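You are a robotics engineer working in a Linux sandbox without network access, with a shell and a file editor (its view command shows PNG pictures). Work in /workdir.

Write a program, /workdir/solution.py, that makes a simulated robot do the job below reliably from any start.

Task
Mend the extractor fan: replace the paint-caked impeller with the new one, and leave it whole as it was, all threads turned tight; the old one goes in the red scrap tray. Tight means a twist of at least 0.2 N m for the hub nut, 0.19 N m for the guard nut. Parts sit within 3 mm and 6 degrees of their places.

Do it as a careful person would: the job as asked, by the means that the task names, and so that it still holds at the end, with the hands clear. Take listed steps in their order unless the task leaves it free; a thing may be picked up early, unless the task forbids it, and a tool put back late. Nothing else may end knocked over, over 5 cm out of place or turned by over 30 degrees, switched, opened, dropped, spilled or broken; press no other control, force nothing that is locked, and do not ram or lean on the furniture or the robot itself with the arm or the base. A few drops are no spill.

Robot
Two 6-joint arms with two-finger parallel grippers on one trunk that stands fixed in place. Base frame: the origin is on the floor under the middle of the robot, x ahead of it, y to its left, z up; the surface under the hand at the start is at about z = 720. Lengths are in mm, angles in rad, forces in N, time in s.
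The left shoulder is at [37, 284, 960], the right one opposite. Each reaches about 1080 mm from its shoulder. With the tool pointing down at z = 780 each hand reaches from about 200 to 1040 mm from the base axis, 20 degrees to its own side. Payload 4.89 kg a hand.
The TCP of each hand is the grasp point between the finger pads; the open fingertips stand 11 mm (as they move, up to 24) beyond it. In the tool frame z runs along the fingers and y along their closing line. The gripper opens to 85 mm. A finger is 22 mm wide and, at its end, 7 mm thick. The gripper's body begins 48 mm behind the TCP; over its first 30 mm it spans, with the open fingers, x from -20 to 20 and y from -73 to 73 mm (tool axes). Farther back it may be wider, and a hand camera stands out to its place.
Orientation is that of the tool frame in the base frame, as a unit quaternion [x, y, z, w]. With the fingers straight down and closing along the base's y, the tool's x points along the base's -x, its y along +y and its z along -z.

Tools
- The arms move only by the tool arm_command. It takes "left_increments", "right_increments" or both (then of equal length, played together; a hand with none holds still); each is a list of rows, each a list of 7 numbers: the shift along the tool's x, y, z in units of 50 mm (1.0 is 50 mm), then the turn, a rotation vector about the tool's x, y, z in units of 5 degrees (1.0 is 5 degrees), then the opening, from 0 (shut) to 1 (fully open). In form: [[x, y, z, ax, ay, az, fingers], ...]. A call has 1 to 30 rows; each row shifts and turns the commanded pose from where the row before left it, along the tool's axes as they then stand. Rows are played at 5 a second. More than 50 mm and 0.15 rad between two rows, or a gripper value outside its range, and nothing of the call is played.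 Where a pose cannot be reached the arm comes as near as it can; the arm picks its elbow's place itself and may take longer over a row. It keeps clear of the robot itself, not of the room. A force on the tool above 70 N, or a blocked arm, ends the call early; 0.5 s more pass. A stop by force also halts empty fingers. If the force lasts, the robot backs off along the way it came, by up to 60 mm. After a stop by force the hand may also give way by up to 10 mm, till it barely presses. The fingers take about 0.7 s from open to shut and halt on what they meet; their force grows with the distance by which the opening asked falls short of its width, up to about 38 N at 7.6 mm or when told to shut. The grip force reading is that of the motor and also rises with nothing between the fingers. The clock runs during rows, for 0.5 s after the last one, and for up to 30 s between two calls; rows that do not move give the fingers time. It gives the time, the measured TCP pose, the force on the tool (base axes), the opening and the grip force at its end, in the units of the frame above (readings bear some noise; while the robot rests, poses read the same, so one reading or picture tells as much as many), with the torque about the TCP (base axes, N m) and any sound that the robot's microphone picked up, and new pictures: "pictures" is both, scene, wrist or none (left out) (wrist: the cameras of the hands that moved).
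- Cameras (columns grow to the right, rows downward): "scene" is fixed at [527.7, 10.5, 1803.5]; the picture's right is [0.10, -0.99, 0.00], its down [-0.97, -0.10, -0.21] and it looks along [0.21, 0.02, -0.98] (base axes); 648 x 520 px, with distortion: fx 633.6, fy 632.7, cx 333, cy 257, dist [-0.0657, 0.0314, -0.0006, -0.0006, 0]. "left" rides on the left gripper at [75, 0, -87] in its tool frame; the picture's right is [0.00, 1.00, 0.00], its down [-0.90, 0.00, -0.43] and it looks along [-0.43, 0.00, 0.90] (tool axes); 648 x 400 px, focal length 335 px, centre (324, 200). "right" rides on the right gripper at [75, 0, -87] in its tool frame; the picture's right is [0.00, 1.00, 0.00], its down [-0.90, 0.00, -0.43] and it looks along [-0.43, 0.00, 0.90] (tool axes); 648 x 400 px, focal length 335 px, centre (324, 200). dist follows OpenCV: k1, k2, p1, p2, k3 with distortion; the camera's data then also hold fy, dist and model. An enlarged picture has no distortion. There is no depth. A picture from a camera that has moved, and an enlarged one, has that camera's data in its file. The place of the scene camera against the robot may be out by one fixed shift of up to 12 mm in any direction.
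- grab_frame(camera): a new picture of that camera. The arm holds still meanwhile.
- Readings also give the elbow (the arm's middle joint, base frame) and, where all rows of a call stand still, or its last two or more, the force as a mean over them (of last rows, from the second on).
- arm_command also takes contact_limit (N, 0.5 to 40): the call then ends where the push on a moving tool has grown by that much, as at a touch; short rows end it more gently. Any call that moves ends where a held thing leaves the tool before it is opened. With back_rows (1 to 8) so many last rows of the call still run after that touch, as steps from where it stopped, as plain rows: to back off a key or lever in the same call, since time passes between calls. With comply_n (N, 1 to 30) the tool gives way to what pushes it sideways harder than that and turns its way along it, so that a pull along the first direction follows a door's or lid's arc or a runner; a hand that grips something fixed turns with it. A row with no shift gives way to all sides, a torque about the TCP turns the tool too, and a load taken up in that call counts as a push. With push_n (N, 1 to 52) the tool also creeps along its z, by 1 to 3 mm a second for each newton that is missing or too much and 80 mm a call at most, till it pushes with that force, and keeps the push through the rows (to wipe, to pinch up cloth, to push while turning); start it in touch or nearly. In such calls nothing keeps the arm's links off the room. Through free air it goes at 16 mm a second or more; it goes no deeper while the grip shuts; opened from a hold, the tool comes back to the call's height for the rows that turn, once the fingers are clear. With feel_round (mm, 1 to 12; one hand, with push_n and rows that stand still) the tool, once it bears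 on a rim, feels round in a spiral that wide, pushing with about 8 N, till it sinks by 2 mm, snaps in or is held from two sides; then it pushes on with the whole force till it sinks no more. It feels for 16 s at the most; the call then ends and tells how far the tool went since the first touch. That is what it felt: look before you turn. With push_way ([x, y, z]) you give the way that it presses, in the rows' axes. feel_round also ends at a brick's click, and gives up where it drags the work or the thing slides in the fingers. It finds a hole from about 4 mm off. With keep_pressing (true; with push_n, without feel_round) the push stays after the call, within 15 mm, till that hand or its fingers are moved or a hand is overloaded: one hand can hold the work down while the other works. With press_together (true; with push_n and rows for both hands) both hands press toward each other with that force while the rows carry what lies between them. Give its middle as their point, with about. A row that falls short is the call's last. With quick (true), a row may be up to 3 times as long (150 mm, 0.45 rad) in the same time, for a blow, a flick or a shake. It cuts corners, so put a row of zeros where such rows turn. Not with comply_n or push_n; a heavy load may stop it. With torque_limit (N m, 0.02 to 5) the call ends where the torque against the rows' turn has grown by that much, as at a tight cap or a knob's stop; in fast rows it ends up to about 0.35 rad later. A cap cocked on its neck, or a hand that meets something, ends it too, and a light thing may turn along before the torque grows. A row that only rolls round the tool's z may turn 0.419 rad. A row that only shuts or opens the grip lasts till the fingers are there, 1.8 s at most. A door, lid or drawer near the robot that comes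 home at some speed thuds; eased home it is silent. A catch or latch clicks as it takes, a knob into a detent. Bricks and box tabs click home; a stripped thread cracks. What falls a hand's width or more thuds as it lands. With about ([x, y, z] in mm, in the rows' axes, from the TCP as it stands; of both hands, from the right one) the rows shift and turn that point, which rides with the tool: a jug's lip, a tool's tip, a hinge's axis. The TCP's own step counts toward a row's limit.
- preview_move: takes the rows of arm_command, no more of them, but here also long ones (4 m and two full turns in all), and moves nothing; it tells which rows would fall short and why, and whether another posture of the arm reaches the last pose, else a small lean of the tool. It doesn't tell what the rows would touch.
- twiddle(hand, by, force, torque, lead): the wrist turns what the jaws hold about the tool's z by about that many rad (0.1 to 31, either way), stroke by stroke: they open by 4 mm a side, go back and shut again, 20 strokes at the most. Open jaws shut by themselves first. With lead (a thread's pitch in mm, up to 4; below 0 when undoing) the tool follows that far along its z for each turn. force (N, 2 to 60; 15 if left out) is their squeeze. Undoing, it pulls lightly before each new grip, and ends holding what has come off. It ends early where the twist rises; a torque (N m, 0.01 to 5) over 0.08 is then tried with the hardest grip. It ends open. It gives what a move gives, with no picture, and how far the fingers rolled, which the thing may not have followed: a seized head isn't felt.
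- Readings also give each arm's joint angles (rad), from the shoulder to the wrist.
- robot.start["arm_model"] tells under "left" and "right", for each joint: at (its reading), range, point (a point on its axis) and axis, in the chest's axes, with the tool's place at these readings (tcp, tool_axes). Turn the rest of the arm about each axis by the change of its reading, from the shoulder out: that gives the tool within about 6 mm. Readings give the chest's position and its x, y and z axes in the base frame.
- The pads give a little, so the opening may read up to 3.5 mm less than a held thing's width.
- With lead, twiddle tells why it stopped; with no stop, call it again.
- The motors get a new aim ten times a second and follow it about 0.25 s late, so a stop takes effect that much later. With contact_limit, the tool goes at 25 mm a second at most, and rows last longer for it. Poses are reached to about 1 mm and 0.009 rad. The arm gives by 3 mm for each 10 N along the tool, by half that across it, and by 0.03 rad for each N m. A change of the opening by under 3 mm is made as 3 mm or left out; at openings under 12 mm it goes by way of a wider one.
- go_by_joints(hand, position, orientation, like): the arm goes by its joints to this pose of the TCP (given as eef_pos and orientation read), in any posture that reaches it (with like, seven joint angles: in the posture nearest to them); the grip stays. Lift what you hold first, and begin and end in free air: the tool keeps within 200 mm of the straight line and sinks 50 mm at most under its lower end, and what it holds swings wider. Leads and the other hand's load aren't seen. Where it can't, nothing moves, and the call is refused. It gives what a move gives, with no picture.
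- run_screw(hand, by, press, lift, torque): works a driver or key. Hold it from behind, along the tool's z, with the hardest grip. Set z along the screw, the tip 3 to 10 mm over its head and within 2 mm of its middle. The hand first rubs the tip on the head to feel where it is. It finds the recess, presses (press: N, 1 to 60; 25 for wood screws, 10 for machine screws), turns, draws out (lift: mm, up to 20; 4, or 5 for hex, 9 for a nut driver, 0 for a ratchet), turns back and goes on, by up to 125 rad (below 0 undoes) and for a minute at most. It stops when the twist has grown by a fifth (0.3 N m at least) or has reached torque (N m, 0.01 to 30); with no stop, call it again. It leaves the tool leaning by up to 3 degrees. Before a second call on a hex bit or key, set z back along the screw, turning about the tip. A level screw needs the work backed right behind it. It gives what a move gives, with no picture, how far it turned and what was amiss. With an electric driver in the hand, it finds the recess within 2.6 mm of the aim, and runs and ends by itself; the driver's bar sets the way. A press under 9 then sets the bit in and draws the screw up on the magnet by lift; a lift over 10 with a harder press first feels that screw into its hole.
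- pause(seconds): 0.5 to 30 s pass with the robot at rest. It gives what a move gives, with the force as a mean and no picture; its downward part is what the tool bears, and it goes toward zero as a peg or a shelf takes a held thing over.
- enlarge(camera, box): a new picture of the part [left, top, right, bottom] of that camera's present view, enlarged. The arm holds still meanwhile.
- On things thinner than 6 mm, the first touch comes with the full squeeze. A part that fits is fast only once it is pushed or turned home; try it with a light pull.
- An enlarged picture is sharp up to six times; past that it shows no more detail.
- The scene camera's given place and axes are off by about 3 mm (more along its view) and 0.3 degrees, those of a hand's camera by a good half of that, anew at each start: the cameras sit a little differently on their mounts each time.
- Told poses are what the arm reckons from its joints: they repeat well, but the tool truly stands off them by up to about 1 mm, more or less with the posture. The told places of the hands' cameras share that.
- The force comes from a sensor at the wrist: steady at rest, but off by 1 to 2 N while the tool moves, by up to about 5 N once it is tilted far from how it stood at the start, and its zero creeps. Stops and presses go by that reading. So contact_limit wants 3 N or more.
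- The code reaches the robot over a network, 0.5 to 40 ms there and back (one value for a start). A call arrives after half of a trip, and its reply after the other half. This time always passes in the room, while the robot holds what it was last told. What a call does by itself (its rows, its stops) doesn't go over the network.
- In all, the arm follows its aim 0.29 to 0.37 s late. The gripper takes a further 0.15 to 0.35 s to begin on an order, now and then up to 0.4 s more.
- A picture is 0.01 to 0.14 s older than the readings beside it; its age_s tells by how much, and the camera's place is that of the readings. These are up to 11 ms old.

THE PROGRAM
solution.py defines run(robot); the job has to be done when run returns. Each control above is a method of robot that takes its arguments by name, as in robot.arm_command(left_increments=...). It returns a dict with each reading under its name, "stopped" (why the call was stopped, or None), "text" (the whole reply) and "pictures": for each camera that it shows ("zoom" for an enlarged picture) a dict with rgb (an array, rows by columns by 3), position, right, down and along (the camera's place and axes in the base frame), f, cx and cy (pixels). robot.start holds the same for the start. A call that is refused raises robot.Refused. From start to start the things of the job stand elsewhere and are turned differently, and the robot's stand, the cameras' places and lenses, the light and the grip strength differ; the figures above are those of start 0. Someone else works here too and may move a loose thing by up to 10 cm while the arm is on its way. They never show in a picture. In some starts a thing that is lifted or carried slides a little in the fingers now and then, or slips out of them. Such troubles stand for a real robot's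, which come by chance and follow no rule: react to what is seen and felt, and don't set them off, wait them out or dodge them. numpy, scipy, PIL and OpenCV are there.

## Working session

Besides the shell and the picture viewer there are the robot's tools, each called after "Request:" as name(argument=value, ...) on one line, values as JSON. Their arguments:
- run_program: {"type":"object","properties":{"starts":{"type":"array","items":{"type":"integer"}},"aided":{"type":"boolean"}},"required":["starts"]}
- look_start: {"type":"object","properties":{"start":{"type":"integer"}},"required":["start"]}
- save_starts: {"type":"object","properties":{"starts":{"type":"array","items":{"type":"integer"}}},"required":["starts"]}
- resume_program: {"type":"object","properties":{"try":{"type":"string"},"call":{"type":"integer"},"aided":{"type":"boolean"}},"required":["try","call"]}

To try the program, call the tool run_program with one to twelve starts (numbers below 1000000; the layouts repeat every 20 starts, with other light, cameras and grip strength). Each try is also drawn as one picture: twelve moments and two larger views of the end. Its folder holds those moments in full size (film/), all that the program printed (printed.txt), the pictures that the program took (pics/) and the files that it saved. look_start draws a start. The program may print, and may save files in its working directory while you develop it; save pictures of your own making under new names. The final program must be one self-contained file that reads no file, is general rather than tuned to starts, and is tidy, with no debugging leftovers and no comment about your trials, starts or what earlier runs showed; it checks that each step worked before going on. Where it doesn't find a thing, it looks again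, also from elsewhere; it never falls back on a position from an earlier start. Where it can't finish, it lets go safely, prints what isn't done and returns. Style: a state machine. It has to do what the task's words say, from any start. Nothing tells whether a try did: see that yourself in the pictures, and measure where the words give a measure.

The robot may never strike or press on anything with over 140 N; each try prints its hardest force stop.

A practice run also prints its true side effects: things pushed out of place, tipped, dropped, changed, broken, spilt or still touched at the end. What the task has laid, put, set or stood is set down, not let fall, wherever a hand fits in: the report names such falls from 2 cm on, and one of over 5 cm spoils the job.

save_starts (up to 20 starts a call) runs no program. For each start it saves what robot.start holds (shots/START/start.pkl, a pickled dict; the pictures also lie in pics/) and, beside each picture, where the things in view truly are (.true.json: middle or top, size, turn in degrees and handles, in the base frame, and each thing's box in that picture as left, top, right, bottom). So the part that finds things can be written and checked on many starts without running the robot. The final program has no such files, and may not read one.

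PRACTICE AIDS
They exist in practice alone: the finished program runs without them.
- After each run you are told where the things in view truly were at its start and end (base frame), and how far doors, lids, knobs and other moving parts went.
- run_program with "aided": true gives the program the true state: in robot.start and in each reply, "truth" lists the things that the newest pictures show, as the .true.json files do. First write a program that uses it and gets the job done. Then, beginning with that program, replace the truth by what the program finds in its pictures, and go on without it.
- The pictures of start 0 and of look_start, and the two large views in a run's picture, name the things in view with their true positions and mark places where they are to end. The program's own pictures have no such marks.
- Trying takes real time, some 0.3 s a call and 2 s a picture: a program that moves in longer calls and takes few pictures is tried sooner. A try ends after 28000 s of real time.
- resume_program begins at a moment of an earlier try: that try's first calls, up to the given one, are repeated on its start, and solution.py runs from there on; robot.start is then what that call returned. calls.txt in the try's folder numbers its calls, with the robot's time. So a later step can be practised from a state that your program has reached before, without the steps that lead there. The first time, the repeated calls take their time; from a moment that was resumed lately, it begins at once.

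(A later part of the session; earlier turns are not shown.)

View /workdir/my/nuts_on.png

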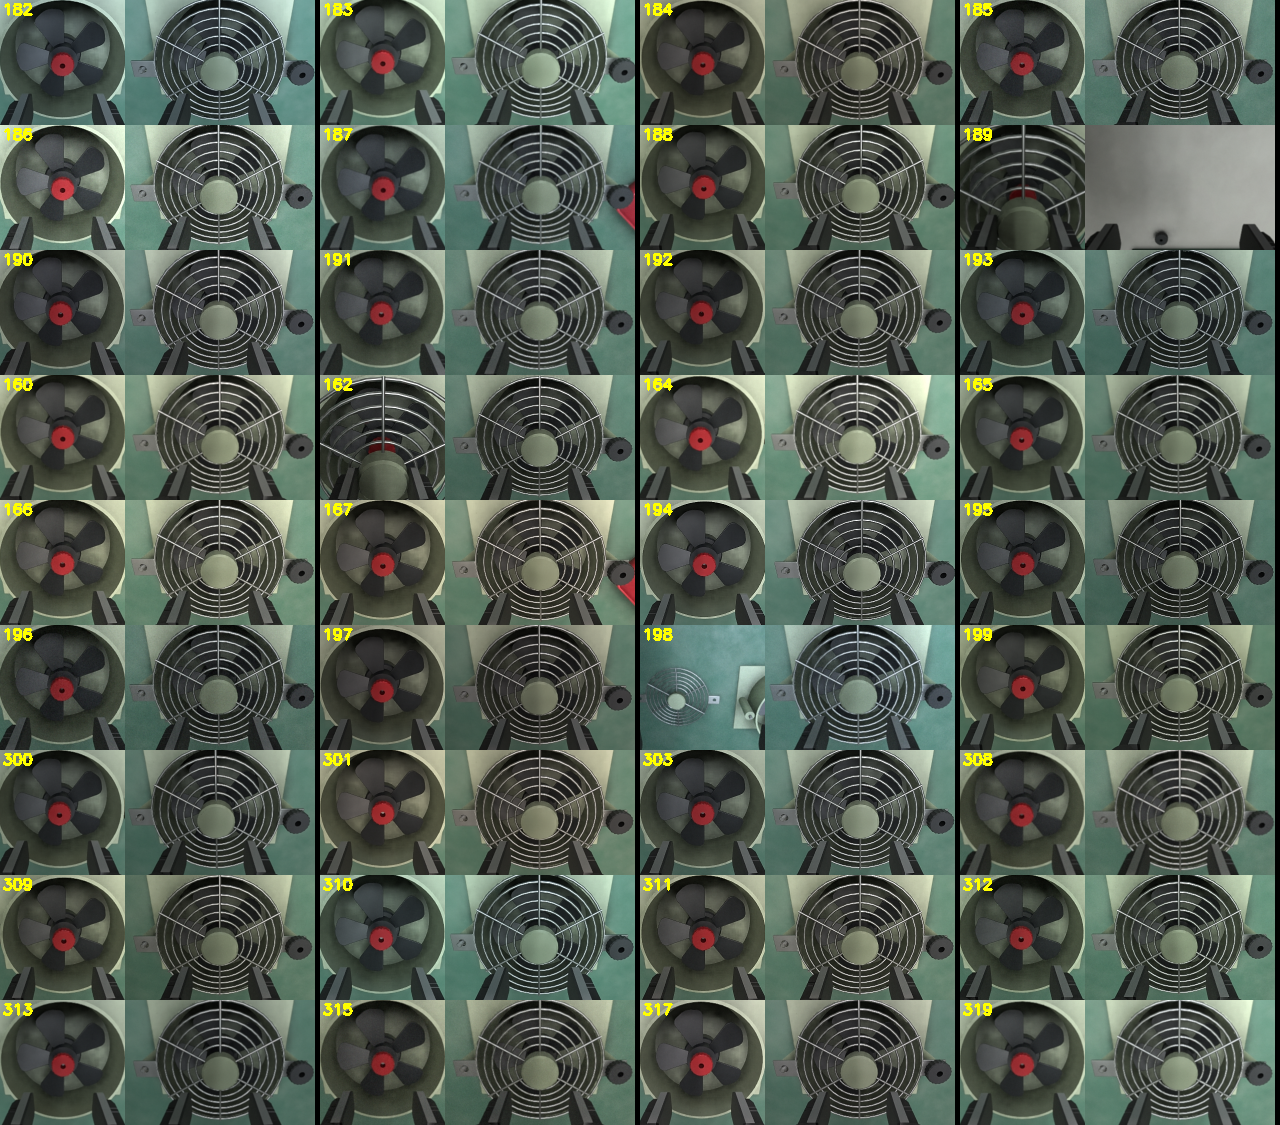

